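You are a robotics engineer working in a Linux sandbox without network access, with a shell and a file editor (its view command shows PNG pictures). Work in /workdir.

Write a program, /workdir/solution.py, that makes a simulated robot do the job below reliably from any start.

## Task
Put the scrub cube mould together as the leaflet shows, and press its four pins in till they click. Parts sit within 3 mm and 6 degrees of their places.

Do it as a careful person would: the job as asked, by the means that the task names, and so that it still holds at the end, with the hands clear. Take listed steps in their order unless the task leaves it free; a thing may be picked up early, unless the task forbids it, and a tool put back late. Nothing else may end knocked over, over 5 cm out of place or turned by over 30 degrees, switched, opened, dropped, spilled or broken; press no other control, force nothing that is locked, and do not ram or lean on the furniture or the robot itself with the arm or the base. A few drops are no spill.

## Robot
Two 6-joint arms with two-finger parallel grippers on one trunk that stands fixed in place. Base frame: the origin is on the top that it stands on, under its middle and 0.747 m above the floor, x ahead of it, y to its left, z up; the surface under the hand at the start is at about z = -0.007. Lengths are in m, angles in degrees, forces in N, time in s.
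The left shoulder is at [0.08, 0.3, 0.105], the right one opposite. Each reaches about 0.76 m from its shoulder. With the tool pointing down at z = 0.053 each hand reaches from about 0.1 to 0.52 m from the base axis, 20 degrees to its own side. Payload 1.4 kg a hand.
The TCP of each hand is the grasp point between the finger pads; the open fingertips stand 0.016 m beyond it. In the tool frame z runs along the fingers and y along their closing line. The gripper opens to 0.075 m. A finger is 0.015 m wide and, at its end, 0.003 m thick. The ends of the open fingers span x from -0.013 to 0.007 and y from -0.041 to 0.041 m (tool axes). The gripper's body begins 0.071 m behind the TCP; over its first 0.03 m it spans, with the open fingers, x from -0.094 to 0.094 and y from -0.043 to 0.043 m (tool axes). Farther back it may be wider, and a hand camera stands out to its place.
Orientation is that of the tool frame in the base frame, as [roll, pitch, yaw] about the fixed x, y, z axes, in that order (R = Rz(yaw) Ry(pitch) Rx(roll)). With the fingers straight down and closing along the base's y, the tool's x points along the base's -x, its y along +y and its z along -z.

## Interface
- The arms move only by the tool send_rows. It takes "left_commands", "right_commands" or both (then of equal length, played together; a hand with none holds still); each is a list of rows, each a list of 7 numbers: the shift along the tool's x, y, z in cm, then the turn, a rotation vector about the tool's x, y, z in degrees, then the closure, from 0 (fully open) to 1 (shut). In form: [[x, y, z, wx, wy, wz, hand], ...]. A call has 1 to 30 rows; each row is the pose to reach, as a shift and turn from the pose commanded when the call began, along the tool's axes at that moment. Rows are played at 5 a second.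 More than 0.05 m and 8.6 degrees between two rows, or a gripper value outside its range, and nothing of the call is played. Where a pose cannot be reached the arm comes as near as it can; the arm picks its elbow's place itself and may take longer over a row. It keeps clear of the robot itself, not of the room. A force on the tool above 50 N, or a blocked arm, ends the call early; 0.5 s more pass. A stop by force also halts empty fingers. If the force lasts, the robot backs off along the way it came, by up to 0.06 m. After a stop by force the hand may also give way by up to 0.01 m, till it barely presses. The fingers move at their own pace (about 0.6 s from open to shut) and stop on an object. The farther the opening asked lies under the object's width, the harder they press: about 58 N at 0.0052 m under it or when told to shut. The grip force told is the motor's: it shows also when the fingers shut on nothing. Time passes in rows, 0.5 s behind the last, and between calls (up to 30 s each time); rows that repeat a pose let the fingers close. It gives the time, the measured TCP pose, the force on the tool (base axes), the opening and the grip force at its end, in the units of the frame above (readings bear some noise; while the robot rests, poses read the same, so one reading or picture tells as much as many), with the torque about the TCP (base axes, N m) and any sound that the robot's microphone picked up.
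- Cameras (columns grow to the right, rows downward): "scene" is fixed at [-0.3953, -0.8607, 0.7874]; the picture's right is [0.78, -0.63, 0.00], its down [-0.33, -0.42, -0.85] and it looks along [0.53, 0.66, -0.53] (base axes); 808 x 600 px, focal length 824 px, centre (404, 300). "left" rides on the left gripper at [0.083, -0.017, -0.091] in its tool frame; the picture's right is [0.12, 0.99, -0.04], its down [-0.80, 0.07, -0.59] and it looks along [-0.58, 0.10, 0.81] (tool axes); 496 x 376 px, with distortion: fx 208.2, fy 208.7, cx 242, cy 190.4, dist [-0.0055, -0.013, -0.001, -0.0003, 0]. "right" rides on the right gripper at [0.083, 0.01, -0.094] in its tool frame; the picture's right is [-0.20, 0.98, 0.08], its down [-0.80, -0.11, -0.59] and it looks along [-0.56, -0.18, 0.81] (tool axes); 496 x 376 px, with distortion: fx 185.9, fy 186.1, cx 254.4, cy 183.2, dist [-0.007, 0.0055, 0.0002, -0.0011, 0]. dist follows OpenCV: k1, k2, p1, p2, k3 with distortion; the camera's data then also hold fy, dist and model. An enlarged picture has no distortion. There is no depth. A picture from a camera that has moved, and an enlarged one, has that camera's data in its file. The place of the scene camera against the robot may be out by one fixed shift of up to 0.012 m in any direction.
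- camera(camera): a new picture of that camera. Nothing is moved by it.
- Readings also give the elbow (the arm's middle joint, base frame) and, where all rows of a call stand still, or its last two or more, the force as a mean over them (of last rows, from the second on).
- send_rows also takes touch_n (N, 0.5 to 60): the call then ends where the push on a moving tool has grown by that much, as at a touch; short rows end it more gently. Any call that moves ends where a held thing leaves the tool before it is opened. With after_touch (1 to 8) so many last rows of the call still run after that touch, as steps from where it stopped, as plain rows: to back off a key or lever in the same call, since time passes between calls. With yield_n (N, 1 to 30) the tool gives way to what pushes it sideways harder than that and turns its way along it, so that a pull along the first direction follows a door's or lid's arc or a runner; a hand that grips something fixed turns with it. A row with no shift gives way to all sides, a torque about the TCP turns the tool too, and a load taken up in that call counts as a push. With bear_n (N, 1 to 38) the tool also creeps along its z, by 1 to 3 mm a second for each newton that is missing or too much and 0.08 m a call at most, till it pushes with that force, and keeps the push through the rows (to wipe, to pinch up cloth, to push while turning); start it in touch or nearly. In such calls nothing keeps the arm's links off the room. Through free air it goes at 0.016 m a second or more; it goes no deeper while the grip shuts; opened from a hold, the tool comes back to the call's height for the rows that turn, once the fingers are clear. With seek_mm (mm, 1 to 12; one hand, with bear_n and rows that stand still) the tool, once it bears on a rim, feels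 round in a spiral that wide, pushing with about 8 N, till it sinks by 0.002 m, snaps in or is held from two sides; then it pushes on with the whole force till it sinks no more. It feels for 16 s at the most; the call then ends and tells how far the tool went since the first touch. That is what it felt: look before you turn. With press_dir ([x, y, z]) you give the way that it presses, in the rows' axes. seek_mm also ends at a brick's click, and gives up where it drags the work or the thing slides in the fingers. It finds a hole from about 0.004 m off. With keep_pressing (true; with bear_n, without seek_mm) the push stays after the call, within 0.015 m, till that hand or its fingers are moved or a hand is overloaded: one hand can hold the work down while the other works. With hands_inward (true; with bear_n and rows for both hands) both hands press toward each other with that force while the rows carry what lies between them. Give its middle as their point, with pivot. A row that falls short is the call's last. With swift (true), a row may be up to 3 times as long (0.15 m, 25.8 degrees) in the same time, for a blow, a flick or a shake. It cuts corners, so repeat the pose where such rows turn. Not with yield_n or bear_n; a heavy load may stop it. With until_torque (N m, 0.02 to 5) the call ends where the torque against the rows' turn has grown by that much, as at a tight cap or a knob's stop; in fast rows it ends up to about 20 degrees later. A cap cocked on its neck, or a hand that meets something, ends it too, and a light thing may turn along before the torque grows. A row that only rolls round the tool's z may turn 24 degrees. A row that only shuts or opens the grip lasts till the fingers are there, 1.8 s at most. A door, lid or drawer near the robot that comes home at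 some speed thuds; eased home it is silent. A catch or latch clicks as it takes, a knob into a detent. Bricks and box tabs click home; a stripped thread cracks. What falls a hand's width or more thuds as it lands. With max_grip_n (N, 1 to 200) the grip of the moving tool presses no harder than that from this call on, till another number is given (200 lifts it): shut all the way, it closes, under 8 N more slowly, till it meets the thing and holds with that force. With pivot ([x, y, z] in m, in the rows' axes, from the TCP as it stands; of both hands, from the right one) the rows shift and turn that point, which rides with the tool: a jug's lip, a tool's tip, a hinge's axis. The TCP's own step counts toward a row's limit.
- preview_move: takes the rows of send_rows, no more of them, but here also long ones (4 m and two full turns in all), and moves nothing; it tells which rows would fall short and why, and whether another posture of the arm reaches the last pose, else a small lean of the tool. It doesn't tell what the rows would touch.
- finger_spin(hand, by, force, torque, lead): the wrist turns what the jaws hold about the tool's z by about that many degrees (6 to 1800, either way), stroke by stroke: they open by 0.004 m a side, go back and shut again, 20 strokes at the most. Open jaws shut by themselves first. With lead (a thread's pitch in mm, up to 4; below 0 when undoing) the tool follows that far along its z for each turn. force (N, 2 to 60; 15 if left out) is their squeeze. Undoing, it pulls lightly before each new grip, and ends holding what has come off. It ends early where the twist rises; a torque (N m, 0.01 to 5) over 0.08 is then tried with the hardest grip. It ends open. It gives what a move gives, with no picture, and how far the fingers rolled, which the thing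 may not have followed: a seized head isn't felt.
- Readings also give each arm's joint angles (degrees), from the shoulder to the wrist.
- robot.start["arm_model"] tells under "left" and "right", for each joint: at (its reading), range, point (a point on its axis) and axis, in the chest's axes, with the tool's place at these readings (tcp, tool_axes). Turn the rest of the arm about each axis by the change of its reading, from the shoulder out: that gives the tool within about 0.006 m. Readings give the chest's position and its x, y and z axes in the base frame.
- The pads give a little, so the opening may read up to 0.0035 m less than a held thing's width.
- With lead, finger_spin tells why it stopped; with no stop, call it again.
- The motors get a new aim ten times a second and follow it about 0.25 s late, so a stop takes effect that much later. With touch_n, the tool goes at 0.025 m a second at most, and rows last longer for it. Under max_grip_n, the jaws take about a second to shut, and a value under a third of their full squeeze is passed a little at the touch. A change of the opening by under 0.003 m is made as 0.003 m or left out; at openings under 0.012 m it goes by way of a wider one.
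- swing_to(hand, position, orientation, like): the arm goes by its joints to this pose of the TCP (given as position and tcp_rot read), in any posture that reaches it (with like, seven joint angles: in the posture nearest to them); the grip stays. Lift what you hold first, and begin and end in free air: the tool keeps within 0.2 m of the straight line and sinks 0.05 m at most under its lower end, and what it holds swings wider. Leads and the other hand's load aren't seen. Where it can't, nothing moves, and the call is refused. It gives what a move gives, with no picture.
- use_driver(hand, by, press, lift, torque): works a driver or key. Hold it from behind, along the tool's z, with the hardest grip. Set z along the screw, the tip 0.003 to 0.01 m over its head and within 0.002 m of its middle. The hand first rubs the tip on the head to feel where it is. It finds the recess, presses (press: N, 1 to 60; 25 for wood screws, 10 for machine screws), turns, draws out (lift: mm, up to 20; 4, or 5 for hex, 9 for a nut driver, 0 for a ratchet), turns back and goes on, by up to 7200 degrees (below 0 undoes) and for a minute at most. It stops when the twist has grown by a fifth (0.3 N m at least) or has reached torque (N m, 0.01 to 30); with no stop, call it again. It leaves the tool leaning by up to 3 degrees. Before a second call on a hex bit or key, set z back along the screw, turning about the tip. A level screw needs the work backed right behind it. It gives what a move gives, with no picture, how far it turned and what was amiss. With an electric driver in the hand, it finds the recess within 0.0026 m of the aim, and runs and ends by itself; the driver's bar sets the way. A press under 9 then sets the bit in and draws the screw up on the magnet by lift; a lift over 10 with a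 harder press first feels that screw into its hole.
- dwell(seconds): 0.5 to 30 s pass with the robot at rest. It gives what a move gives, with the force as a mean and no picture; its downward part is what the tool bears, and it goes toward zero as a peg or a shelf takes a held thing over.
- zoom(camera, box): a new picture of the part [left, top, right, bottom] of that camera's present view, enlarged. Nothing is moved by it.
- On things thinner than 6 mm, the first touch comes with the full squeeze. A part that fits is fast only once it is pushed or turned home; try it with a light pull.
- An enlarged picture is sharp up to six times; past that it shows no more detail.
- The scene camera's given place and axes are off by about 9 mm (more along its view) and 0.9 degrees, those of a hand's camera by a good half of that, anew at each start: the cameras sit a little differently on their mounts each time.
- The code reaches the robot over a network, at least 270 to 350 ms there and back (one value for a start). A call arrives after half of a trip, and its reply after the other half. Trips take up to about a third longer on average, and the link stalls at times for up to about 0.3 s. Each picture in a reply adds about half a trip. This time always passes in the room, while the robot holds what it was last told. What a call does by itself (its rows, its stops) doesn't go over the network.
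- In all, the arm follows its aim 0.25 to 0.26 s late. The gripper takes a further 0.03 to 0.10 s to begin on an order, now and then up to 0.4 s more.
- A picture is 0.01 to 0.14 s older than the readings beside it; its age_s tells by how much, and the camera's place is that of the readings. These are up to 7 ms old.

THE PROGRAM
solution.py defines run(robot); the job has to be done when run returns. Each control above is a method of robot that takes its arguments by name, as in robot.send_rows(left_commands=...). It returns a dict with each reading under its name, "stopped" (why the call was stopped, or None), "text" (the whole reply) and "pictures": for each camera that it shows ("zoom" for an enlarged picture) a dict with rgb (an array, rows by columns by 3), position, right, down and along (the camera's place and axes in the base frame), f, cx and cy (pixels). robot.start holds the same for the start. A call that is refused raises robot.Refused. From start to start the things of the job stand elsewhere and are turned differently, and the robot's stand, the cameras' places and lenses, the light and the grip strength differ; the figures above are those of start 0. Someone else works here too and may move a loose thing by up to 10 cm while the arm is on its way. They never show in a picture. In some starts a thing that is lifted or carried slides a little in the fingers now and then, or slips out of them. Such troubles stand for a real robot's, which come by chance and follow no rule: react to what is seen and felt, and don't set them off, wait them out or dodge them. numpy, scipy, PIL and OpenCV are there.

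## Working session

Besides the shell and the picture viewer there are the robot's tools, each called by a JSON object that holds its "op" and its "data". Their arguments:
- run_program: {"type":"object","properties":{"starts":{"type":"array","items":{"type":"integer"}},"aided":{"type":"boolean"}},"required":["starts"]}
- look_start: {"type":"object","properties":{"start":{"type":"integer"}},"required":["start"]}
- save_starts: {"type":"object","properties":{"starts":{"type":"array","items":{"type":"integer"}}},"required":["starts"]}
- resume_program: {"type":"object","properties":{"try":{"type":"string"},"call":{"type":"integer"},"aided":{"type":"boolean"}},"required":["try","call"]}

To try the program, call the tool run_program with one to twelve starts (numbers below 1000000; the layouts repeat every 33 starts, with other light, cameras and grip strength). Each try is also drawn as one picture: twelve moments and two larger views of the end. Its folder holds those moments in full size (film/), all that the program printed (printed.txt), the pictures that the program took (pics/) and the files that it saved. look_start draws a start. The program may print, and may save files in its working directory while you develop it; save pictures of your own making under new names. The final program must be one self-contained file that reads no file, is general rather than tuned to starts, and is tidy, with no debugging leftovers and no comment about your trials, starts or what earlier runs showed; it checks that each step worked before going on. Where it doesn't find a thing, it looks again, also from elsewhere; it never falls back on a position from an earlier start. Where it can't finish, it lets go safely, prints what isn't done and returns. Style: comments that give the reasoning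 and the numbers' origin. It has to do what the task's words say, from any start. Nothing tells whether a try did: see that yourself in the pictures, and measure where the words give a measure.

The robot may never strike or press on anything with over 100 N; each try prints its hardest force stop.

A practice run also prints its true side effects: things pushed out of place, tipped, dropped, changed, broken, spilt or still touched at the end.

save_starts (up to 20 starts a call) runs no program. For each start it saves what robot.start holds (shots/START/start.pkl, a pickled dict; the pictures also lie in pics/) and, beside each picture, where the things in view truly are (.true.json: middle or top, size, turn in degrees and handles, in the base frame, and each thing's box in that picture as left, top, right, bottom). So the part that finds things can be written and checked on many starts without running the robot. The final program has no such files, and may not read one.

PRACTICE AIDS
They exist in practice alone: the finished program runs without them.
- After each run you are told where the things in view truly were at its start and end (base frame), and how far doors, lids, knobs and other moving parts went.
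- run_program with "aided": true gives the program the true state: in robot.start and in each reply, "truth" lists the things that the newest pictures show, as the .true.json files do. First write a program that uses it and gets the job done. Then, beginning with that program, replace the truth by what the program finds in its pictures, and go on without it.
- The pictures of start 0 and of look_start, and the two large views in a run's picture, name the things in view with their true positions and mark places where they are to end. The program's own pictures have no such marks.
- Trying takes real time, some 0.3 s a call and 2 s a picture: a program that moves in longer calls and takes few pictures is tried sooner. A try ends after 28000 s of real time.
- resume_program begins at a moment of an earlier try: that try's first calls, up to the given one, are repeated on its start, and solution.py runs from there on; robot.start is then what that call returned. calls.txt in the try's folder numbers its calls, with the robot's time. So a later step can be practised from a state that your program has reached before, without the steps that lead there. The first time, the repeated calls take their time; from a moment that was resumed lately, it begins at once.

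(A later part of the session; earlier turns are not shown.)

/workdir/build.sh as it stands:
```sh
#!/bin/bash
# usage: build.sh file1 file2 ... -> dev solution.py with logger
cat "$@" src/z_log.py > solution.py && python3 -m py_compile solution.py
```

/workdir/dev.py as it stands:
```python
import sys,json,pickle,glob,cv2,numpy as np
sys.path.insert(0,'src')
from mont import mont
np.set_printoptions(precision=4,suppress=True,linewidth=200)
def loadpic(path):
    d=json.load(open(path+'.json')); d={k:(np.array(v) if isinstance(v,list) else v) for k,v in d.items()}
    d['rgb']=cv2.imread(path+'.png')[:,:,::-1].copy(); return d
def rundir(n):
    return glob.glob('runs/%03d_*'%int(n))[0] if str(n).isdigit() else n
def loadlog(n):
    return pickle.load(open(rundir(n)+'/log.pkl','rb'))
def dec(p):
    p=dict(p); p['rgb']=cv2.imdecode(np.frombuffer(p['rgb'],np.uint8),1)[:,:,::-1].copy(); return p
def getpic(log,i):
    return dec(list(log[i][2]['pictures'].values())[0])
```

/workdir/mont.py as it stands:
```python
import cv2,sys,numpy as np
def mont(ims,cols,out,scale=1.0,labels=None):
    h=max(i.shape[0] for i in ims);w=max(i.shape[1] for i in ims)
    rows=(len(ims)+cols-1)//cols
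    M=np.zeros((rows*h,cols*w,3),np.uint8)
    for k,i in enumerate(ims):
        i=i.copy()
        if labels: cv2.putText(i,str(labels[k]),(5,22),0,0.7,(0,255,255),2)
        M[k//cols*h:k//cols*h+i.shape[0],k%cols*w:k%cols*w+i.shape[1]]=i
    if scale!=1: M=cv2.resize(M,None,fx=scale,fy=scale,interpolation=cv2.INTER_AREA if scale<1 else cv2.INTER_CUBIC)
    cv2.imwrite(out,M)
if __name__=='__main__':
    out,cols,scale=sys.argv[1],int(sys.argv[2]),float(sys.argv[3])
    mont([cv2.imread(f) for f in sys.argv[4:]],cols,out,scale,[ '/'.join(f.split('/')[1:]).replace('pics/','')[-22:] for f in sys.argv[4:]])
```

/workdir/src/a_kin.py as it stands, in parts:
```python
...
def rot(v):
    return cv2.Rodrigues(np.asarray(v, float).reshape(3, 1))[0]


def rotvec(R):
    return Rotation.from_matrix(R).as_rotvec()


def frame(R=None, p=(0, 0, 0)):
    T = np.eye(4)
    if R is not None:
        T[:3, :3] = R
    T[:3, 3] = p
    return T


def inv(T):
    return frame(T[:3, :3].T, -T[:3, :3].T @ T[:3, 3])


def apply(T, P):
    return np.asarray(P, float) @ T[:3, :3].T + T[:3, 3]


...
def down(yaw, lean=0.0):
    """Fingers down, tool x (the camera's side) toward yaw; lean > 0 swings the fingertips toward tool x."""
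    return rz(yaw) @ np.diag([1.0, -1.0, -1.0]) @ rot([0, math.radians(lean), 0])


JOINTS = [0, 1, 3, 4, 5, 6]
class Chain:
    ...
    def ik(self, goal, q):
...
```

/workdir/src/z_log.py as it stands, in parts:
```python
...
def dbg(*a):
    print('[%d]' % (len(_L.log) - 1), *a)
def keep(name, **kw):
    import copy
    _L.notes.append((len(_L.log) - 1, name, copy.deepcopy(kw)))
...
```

View /workdir/v/m.png

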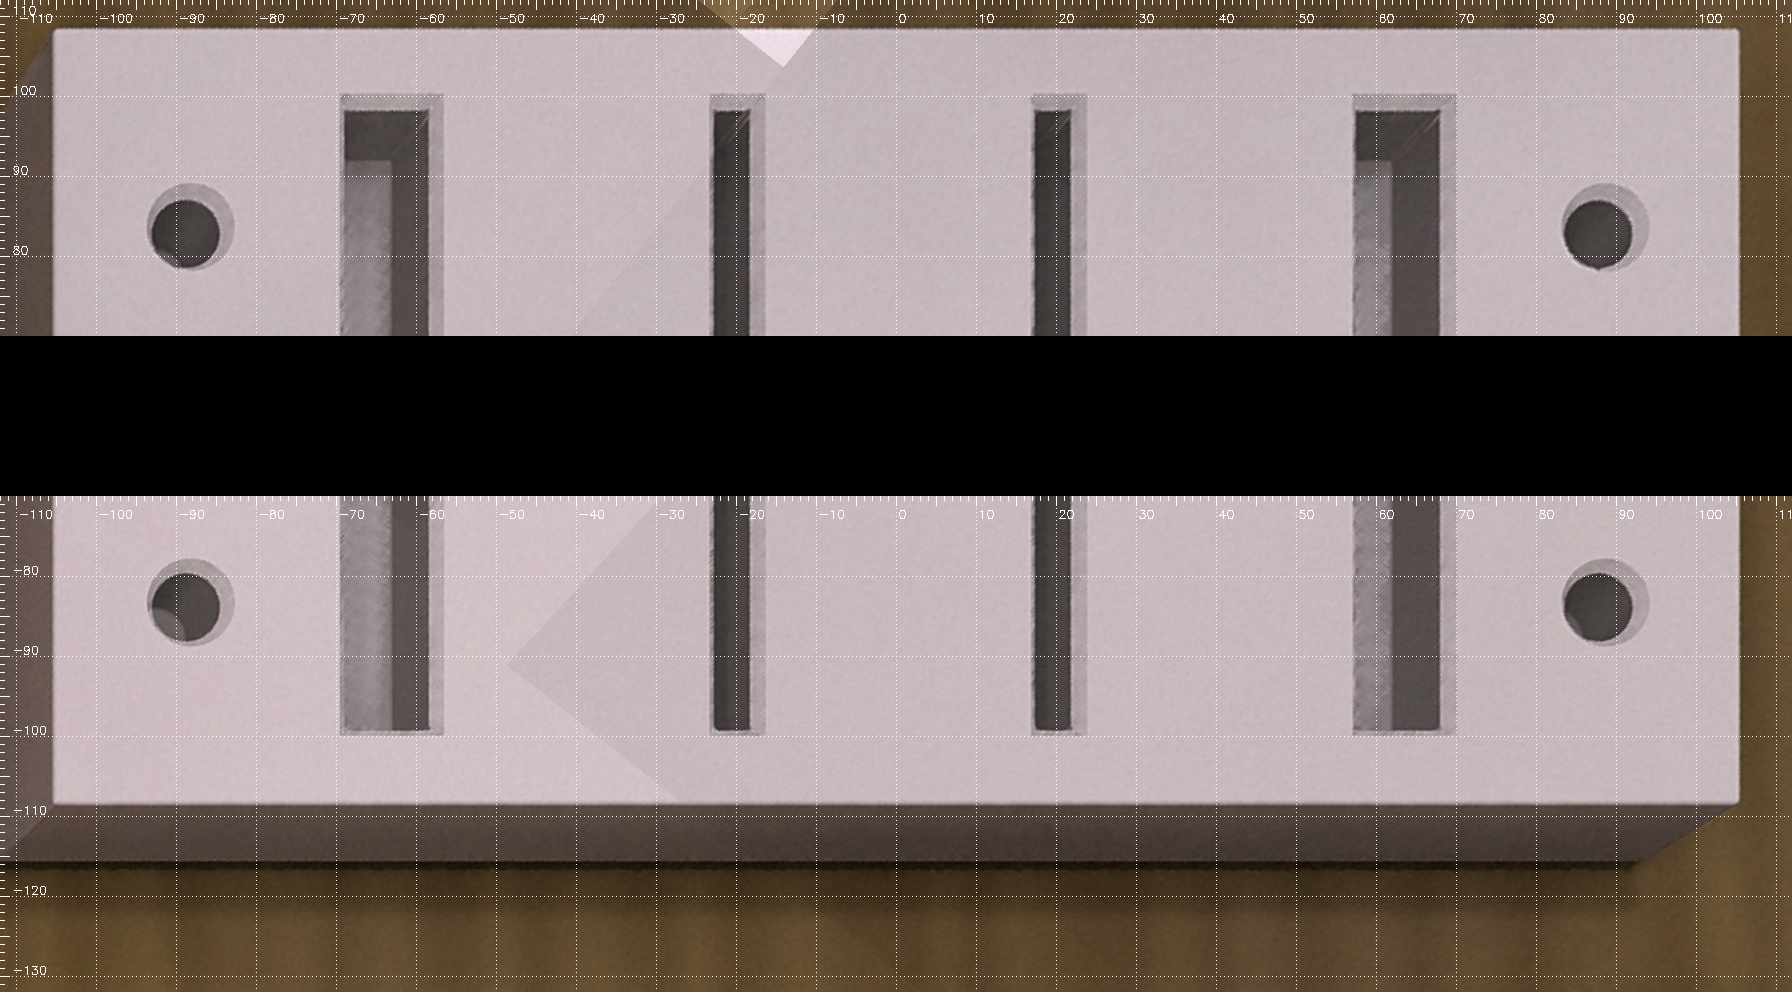

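View /workdir/v/m2.png

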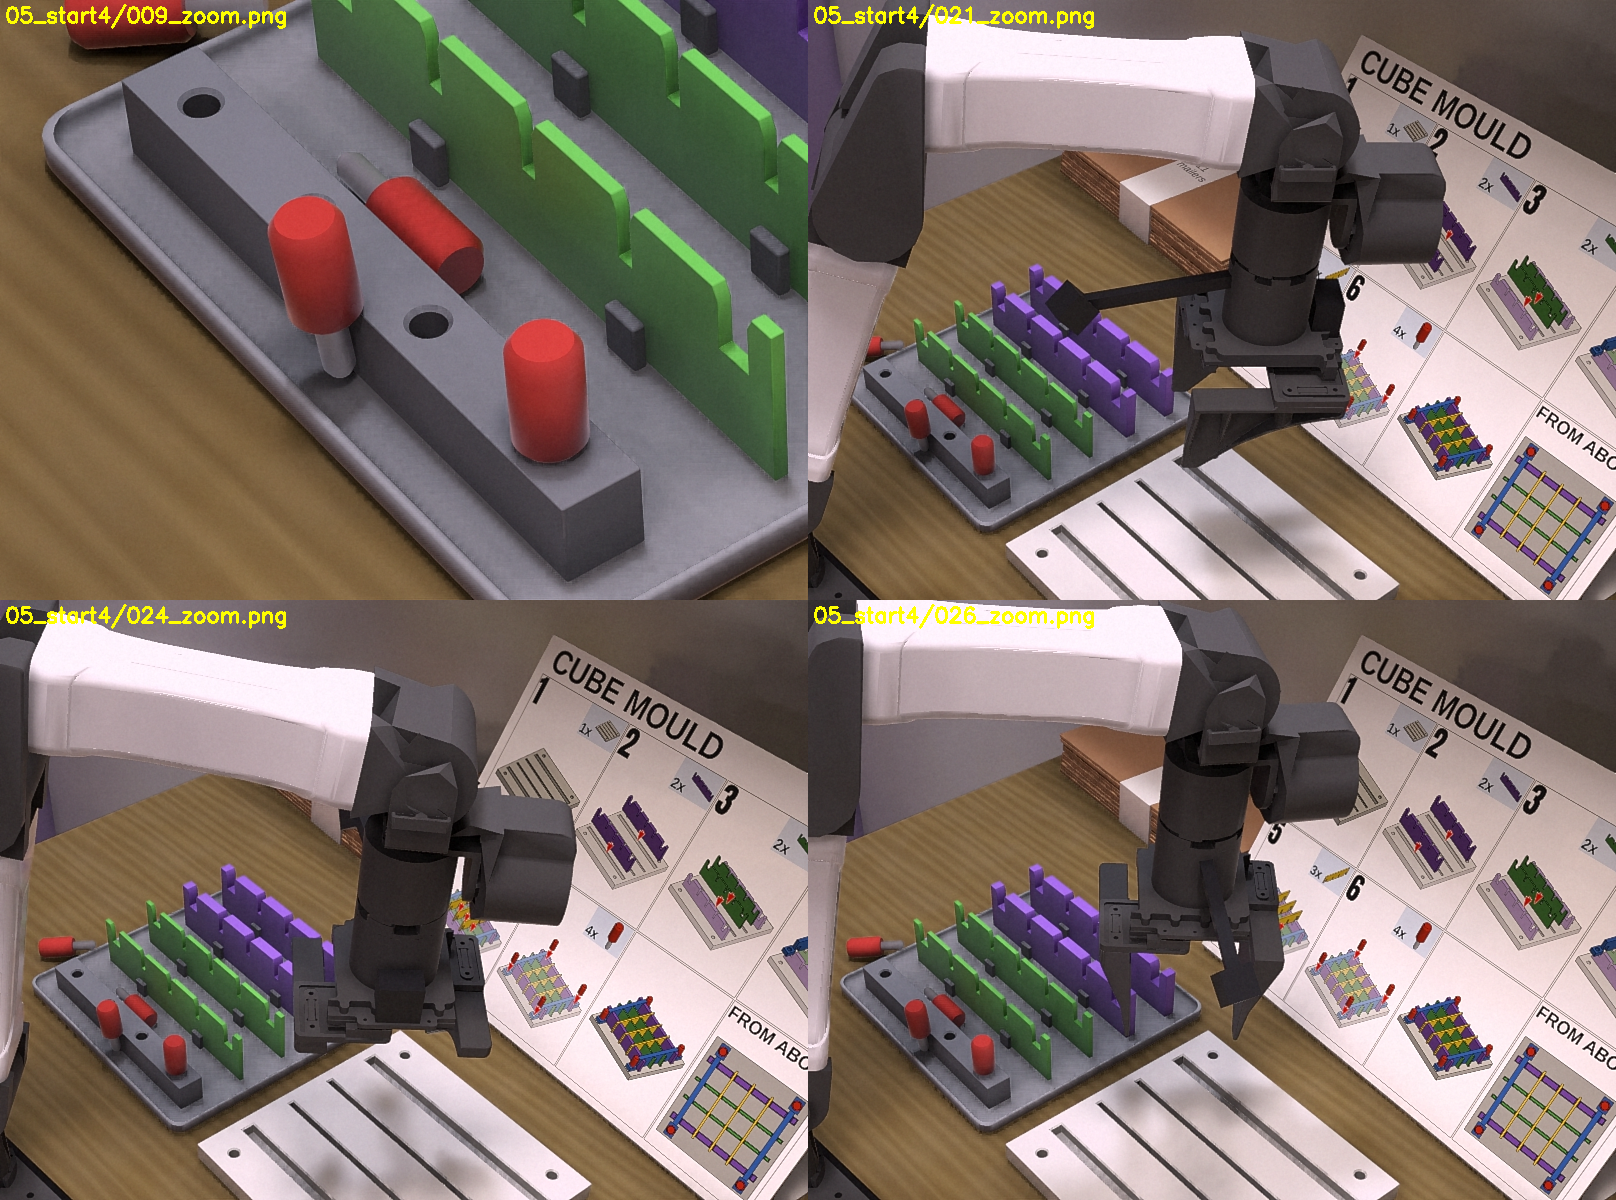

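```bash
cd /workdir && cat > exp/arm0.py <<'E'

class Arm0:
    def __init__(s,robot,h):
        s.r=robot; s.h=h; s.c=Chain(robot.start,h); s.take(robot.start); s.cmd=s.T.copy(); s.g=0
    def take(s,r):
        s.last=r; s.T=frame(Rotation.from_euler('xyz',r[s.h+'_tcp_rot'],degrees=True).as_matrix(),r[s.h+'_position'])
        s.q=np.radians(np.array(r[s.h+'_joint angles'])[JOINTS]); s.F=np.array(r[s.h+'_force']); return r
    def swing(s,T):
        e=Rotation.from_matrix(T[:3,:3]).as_euler('xyz',degrees=True)
        s.take(s.r.swing_to(hand=s.h,position=list(T[:3,3]),orientation=list(e))); s.cmd=T.copy()
    def rows(s,Ts,**kw):
        rows=[]
        for T in Ts:
            D=inv(s.cmd)@T; rows.append([*(D[:3,3]*100),*np.degrees(rotvec(D[:3,:3])),s.g])
        r=s.take(s.r.send_rows(**{s.h+'_commands':rows},**kw)); s.cmd=Ts[-1].copy()
        keep('cmd',h=s.h,T=s.cmd)
        if r['stopped'] or 'reach' in r['text']: dbg(r['stopped'],[l for l in r['text'].split('\n') if not l.startswith(('left_','right_','chest','time'))])
        return r
    def line(s,T,step=0.04,ang=8,hold=0,**kw):
        d=T[:3,3]-s.cmd[:3,3]; w=rotvec(T[:3,:3]@s.cmd[:3,:3].T)
        n=max(1,math.ceil(max(np.linalg.norm(d)/step,np.degrees(np.linalg.norm(w))/ang)))
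        return s.rows([frame(rot(w*k/n)@s.cmd[:3,:3],s.cmd[:3,3]+d*k/n) for k in range(1,n+1)]+[T]*hold,**kw)
    def err(s,T=None):
        T=s.cmd if T is None else T
        return np.r_[(s.T[:3,3]-T[:3,3])*1000,np.degrees(rotvec(s.T[:3,:3]@T[:3,:3].T))]
    def qerr(s,T=None):
        T=s.cmd if T is None else T
        return np.degrees(s.c.ik(s.T,s.q)-s.c.ik(T,s.q))
    def pic(s,box=(0,0,496,376)): return s.r.zoom(camera=s.h,box=list(box))
    def ok(s,T):
        q=s.c.ik(T,s.c.q0)
        return q is not None and np.all(q>s.c.range[:,0]+.03) and np.all(q<s.c.range[:,1]-.03)
E
cat > exp/e2.py <<'E'

def run(robot):
    L,R=Arm0(robot,'left'),Arm0(robot,'right')
    ty=[t for t in robot.start['truth'] if t['name']=='mould side tray'][0]['centre'][1]
    B=np.array([0.295,ty-0.25,0.013])
    park={'left':frame(down(-120),(0.2,0.55,0.15)),'right':frame(down(120),(0.2,-0.55,0.15))}
    L.swing(park['left']); R.swing(park['right'])
    robot.camera(camera='scene')
    rng=np.random.default_rng(1)
    for a,sg in((L,1),(R,-1)):
        a.swing(frame(down(sg*150),(0.27,sg*0.12,0.13)))
        n=0
        while n<30:
            yaw=sg*rng.uniform(40,240); Rm=rot(np.r_[rng.normal(0,0.25,2),0]*(n>=14))@down(yaw)
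            p=np.r_[B[:2]+rng.uniform(-.09,.09,2),rng.uniform(0.06,0.16)]
            T=frame(Rm,p); cam=apply(T,[0.08,0,-0.09]); v=Rm@[-0.3,0,0.95]; hit=cam+v*(B[2]-cam[2])/v[2]
            if not a.ok(T) or np.linalg.norm(hit-B)>0.07 or apply(T,[-0.09,0,-0.08])[0]>0.44 or apply(T,[-0.044,0,-0.17])[0]>0.41 or Rm[2,2]>-0.75: continue
            if not all(a.ok(frame(rot(rotvec(Rm@a.cmd[:3,:3].T)*t)@a.cmd[:3,:3],a.cmd[:3,3]*(1-t)+p*t)) for t in np.linspace(0,1,8)): continue
            a.g=[0,1,1][n%3]
            a.line(T,hold=2); e=a.qerr(); a.take(robot.dwell(seconds=1.0)); dbg(a.h,e,a.qerr(),a.err(),a.F); a.pic(); n+=1
        a.line(frame(down(sg*150),(0.27,sg*0.12,0.13)))
        a.swing(park[a.h])
E
./build.sh src/a_kin.py exp/arm0.py exp/e2.py
```

```text
(no output)
```

{"op": "run_program", "data": {"starts": [12,0,19], "aided": true}}

```text
start 12: the program ran to its end; ended at 367 s after 189 calls; force stops 0; side effects: none; picture: runs/006_start12/film.png
truly, at the start (base frame, m): side wall middle [0.37, 0.227, 0.026], turned -94.0 degrees; side wall middle [0.413, 0.224, 0.026], turned 86.0 degrees; long divider middle [0.284, 0.234, 0.026], turned -94.0 degrees; long divider middle [0.327, 0.23, 0.026], turned -94.0 degrees; end wall middle [0.34, -0.33, 0.021], turned 84.0 degrees; end wall middle [0.388, -0.336, 0.021], turned 84.0 degrees; cross divider middle [0.211, -0.316, 0.021], turned 84.0 degrees; cross divider middle [0.254, -0.321, 0.021], turned 102.0 degrees; cross divider middle [0.296, -0.325, 0.021], turned 84.0 degrees; locking pin middle [0.191, 0.31, 0.007], turned 172.0 degrees; locking pin middle [0.295, 0.36, 0.011], turned 26.0 degrees; locking pin middle [0.234, 0.212, 0.032], turned -94.0 degrees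; locking pin middle [0.23, 0.162, 0.032], turned -94.0 degrees; mould end tray middle [0.3, -0.326, 0.007], turned -96.0 degrees; mould side tray middle [0.324, 0.23, 0.012], turned -94.0 degrees; card pack middle [0.611, -0.301, 0.013], turned -97.0 degrees
truly, at the end (base frame, m): side wall middle [0.37, 0.227, 0.026], turned -94.0 degrees; side wall middle [0.413, 0.224, 0.026], turned 86.0 degrees; long divider middle [0.284, 0.234, 0.026], turned -94.0 degrees; long divider middle [0.327, 0.23, 0.026], turned -94.0 degrees; end wall middle [0.34, -0.33, 0.021], turned 84.0 degrees; end wall middle [0.388, -0.336, 0.021], turned 84.0 degrees; cross divider middle [0.211, -0.316, 0.021], turned 84.0 degrees; cross divider middle [0.254, -0.321, 0.021], turned 102.0 degrees; cross divider middle [0.296, -0.325, 0.021], turned 84.0 degrees; locking pin middle [0.191, 0.31, 0.007], turned 172.0 degrees; locking pin middle [0.295, 0.36, 0.011], turned 26.0 degrees; locking pin middle [0.234, 0.212, 0.032], turned -94.0 degrees; locking pin middle [0.23, 0.162, 0.032], turned -94.0 degrees; mould end tray middle [0.3, -0.326, 0.007], turned -96.0 degrees; mould side tray middle [0.324, 0.23, 0.012], turned -94.0 degrees; ribbon reel middle [0.555, -0.454, 0.012], turned -48.0 degrees

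start 0: the program ran to its end; ended at 358 s after 189 calls; force stops 0; side effects: none; picture: runs/006_start0/film.png
truly, at the start (base frame, m): side wall middle [0.346, 0.238, 0.02], turned -92.0 degrees; side wall middle [0.387, 0.237, 0.02], turned 88.0 degrees; long divider middle [0.265, 0.241, 0.02], turned -92.0 degrees; long divider middle [0.306, 0.24, 0.02], turned -92.0 degrees; end wall middle [0.338, -0.289, 0.015], turned 85.0 degrees; end wall middle [0.383, -0.293, 0.015], turned 85.0 degrees; cross divider middle [0.216, -0.279, 0.015], turned 85.0 degrees; cross divider middle [0.241, -0.276, 0.015], turned 78.0 degrees; cross divider middle [0.296, -0.286, 0.015], turned 85.0 degrees; locking pin middle [0.222, 0.313, 0.026], turned -92.0 degrees; locking pin middle [0.221, 0.266, 0.026], turned -55.0 degrees; locking pin middle [0.219, 0.218, 0.026], turned 107.0 degrees; locking pin middle [0.218, 0.171, 0.026], turned -92.0 degrees; mould end tray middle [0.3, -0.286, 0.002], turned -95.0 degrees; mould side tray middle [0.303, 0.24, 0.007], turned -92.0 degrees; card pack middle [0.588, -0.309, 0.01], turned -90.0 degrees
truly, at the end (base frame, m): side wall middle [0.346, 0.238, 0.02], turned -92.0 degrees; side wall middle [0.387, 0.237, 0.02], turned 88.0 degrees; long divider middle [0.265, 0.241, 0.02], turned -92.0 degrees; long divider middle [0.306, 0.24, 0.02], turned -92.0 degrees; end wall middle [0.338, -0.289, 0.015], turned 85.0 degrees; end wall middle [0.383, -0.293, 0.015], turned 85.0 degrees; cross divider middle [0.216, -0.279, 0.015], turned 85.0 degrees; cross divider middle [0.241, -0.276, 0.015], turned 78.0 degrees; cross divider middle [0.296, -0.286, 0.015], turned 85.0 degrees; locking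 pin middle [0.222, 0.313, 0.026], turned -92.0 degrees; locking pin middle [0.221, 0.266, 0.026], turned -55.0 degrees; locking pin middle [0.219, 0.218, 0.026], turned 107.0 degrees; locking pin middle [0.218, 0.171, 0.026], turned -92.0 degrees; mould end tray middle [0.3, -0.286, 0.002], turned -95.0 degrees; mould side tray middle [0.303, 0.24, 0.007], turned -92.0 degrees; ribbon reel middle [0.556, -0.46, 0.007], turned -130.0 degrees

start 19: the program ran to its end; ended at 351 s after 189 calls; force stops 0; side effects: none; picture: runs/006_start19/film.png
truly, at the start (base frame, m): side wall middle [0.349, 0.257, 0.022], turned -91.0 degrees; side wall middle [0.392, 0.256, 0.022], turned 90.0 degrees; long divider middle [0.264, 0.258, 0.022], turned -91.0 degrees; long divider middle [0.307, 0.258, 0.022], turned -91.0 degrees; end wall middle [0.344, -0.244, 0.017], turned 88.0 degrees; end wall middle [0.391, -0.246, 0.017], turned 88.0 degrees; cross divider middle [0.215, -0.241, 0.017], turned 88.0 degrees; cross divider middle [0.258, -0.242, 0.017], turned 88.0 degrees; cross divider middle [0.3, -0.243, 0.017], turned 88.0 degrees; locking pin middle [0.233, 0.361, 0.009], turned -89.0 degrees; locking pin middle [0.284, 0.383, 0.003], turned -165.0 degrees; locking pin middle [0.217, 0.234, 0.028], turned 85.0 degrees; locking pin middle [0.216, 0.185, 0.028], turned -91.0 degrees; mould end tray middle [0.304, -0.243, 0.004], turned -92.0 degrees; mould side tray middle [0.304, 0.258, 0.009], turned -91.0 degrees; card pack middle [0.611, -0.293, 0.011], turned -86.0 degrees
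truly, at the end (base frame, m): side wall middle [0.349, 0.257, 0.022], turned -91.0 degrees; side wall middle [0.392, 0.256, 0.022], turned 90.0 degrees; long divider middle [0.264, 0.258, 0.022], turned -91.0 degrees; long divider middle [0.307, 0.258, 0.022], turned -91.0 degrees; end wall middle [0.344, -0.244, 0.017], turned 88.0 degrees; end wall middle [0.391, -0.246, 0.017], turned 88.0 degrees; cross divider middle [0.215, -0.241, 0.017], turned 88.0 degrees; cross divider middle [0.258, -0.242, 0.017], turned 88.0 degrees; cross divider middle [0.3, -0.243, 0.017], turned 88.0 degrees; locking pin middle [0.233, 0.361, 0.009], turned -89.0 degrees; locking pin middle [0.284, 0.383, 0.003], turned -165.0 degrees; locking pin middle [0.217, 0.234, 0.028], turned 85.0 degrees; locking pin middle [0.216, 0.185, 0.028], turned -91.0 degrees; mould side tray middle [0.304, 0.258, 0.009], turned -91.0 degrees; mould end tray middle [0.304, -0.243, 0.004], turned -92.0 degrees; mailer bundle middle [0.607, 0.4, 0.015], turned -87.0 degrees
```

```bash
cd /workdir; R=runs/006_start12; head -14 $R/printed.txt | cut -c1-220; grep wall runs/006_*/printed.txt; sed -n 5,14p $R/calls.txt; python3 - <<'E'
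from dev import *
log,notes=loadlog('runs/006_start12')
idx=[i for i,l in enumerate(log) if l[0]=='zoom']
mont([getpic(log,i)['rgb'][:,:,::-1] for i in idx[:3]+idx[30:33]],3,'v/m.png',1.2,idx[:3]+idx[30:33])
print([t['name'] for t in log[idx[0]][2]['truth']])
print([t['name'] for t in log[idx[0]+1][2]['truth']])
E
```

```text
[6] left [ 0.04 -0.4   0.11  0.5  -0.08 -0.23] [ 0.04 -0.4   0.11  0.5  -0.08 -0.23] [-2.02  1.74  2.07  0.11  0.19 -0.26] [-1.5  1.8 -0.1]
[9] left [ 0.34 -0.23 -0.08 -0.19 -0.05  0.36] [ 0.33 -0.24 -0.06 -0.2  -0.05  0.45] [-1.07 -2.5   1.61 -0.4  -0.3   0.12] [-2.3  1.5 -0.6]
[12] left [-0.12 -0.29  0.19 -0.31 -0.1  -0.02] [-0.12 -0.29  0.19 -0.31 -0.1  -0.02] [ 0.8  -0.21  1.03 -0.39 -0.16  0.1 ] [-1.   2.3  0.1]
[15] left [ 0.09 -0.23 -0.19  0.06 -0.03 -0.23] [ 0.09 -0.23 -0.19  0.06 -0.03 -0.23] [-0.32 -0.71  2.43 -0.31 -0.19 -0.33] [-2.9  2.  -1.2]
[18] left [ 0.35  0.64 -1.7   0.77  0.05  0.24] [ 0.35  0.64 -1.7   0.77  0.05  0.24] [-0.28 -3.61  2.2  -0.19 -0.23 -0.11] [-0.7  0.8 -0.7]
[21] left [-0.02  0.3  -0.1   0.14 -0.1   0.24] [-0.02  0.3  -0.1   0.14 -0.1   0.24] [-0.46  0.13 -1.4   0.25  0.26  0.26] [ 1.3 -2.1 -0.1]
[24] left [ 0.05  0.41 -0.08  0.07 -0.06 -0.16] [ 0.06  0.39 -0.03  0.04 -0.06 -0.15] [-0.42 -0.39 -2.13  0.2   0.35 -0.21] [ 1.1 -2.   0.5]
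[27] left [-0.46  0.3   0.15  0.08 -0.1   0.02] [-0.22  0.21  0.25 -0.1   0.    0.06] [ 0.7   1.3  -2.21  0.31  0.19  0.28] [ 0.6 -1.7  0.2]
[30] left [ 0.07  0.63 -0.55  0.31  0.05 -0.26] [ 0.07  0.63 -0.55  0.31  0.05 -0.26] [ 0.4  -0.58 -1.66  0.25  0.31 -0.33] [ 0.3 -1.2  0. ]
[33] left [-0.49  0.46 -0.09  0.04 -0.11  0.05] [-0.28  0.51 -0.08 -0.02 -0.11  0.06] [ 1.18  1.03 -3.1   0.26  0.34  0.34] [ 1.9 -2.   0.1]
[36] left [-0.38 -0.24  0.09 -0.56  0.03 -0.03] [-0.38 -0.24  0.09 -0.56  0.03 -0.03] [ 3.3  -0.03  0.99 -0.58 -0.4   0.35] [-1.1  1.6 -0.4]
[39] left [-0.08 -0.16 -0.56  0.3  -0.03  0.15] [-0.08 -0.16 -0.56  0.3  -0.03  0.15] [ 0.94 -0.72  3.4  -0.37 -0.21  0.22] [-0.5  0.9  1.1]
[42] left [-0.19 -0.22 -0.36  0.22 -0.05 -0.27] [-0.18 -0.31  0.08  0.09  0.01 -0.26] [ 1.1   1.16  2.05 -0.12 -0.08 -0.08] [ 1.2  0.2 -0.2]
[45] left [-0.17  0.54 -0.39  0.3  -0.04 -0.32] [-0.17  0.54 -0.39  0.3  -0.04 -0.32] [ 1.28  0.39 -1.94  0.39  0.21 -0.14] [ 1.2 -1.7 -0.5]
runs/006_start0/printed.txt:wall 398 cpu 2 calls 190
runs/006_start12/printed.txt:wall 410 cpu 2 calls 190
runs/006_start19/printed.txt:wall 399 cpu 2 calls 190
5 9.0 s send_rows
6 10.9 s dwell
7 11.2 s zoom
8 13.7 s send_rows
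9 15.5 s dwell
10 15.9 s zoom
11 17.9 s send_rows
12 19.8 s dwell
13 20.1 s zoom
14 22.1 s send_rows
['side wall', 'side wall', 'long divider', 'long divider', 'end wall', 'end wall', 'cross divider', 'cross divider', 'cross divider', 'locking pin', 'locking pin', 'locking pin', 'locking pin', 'mould base', 'mould side tray', 'mould end tray']
['side wall', 'side wall', 'long divider', 'long divider', 'end wall', 'end wall', 'cross divider', 'cross divider', 'cross divider', 'locking pin', 'locking pin', 'locking pin', 'locking pin', 'mould base', 'mould side tray', 'mould end tray']
```

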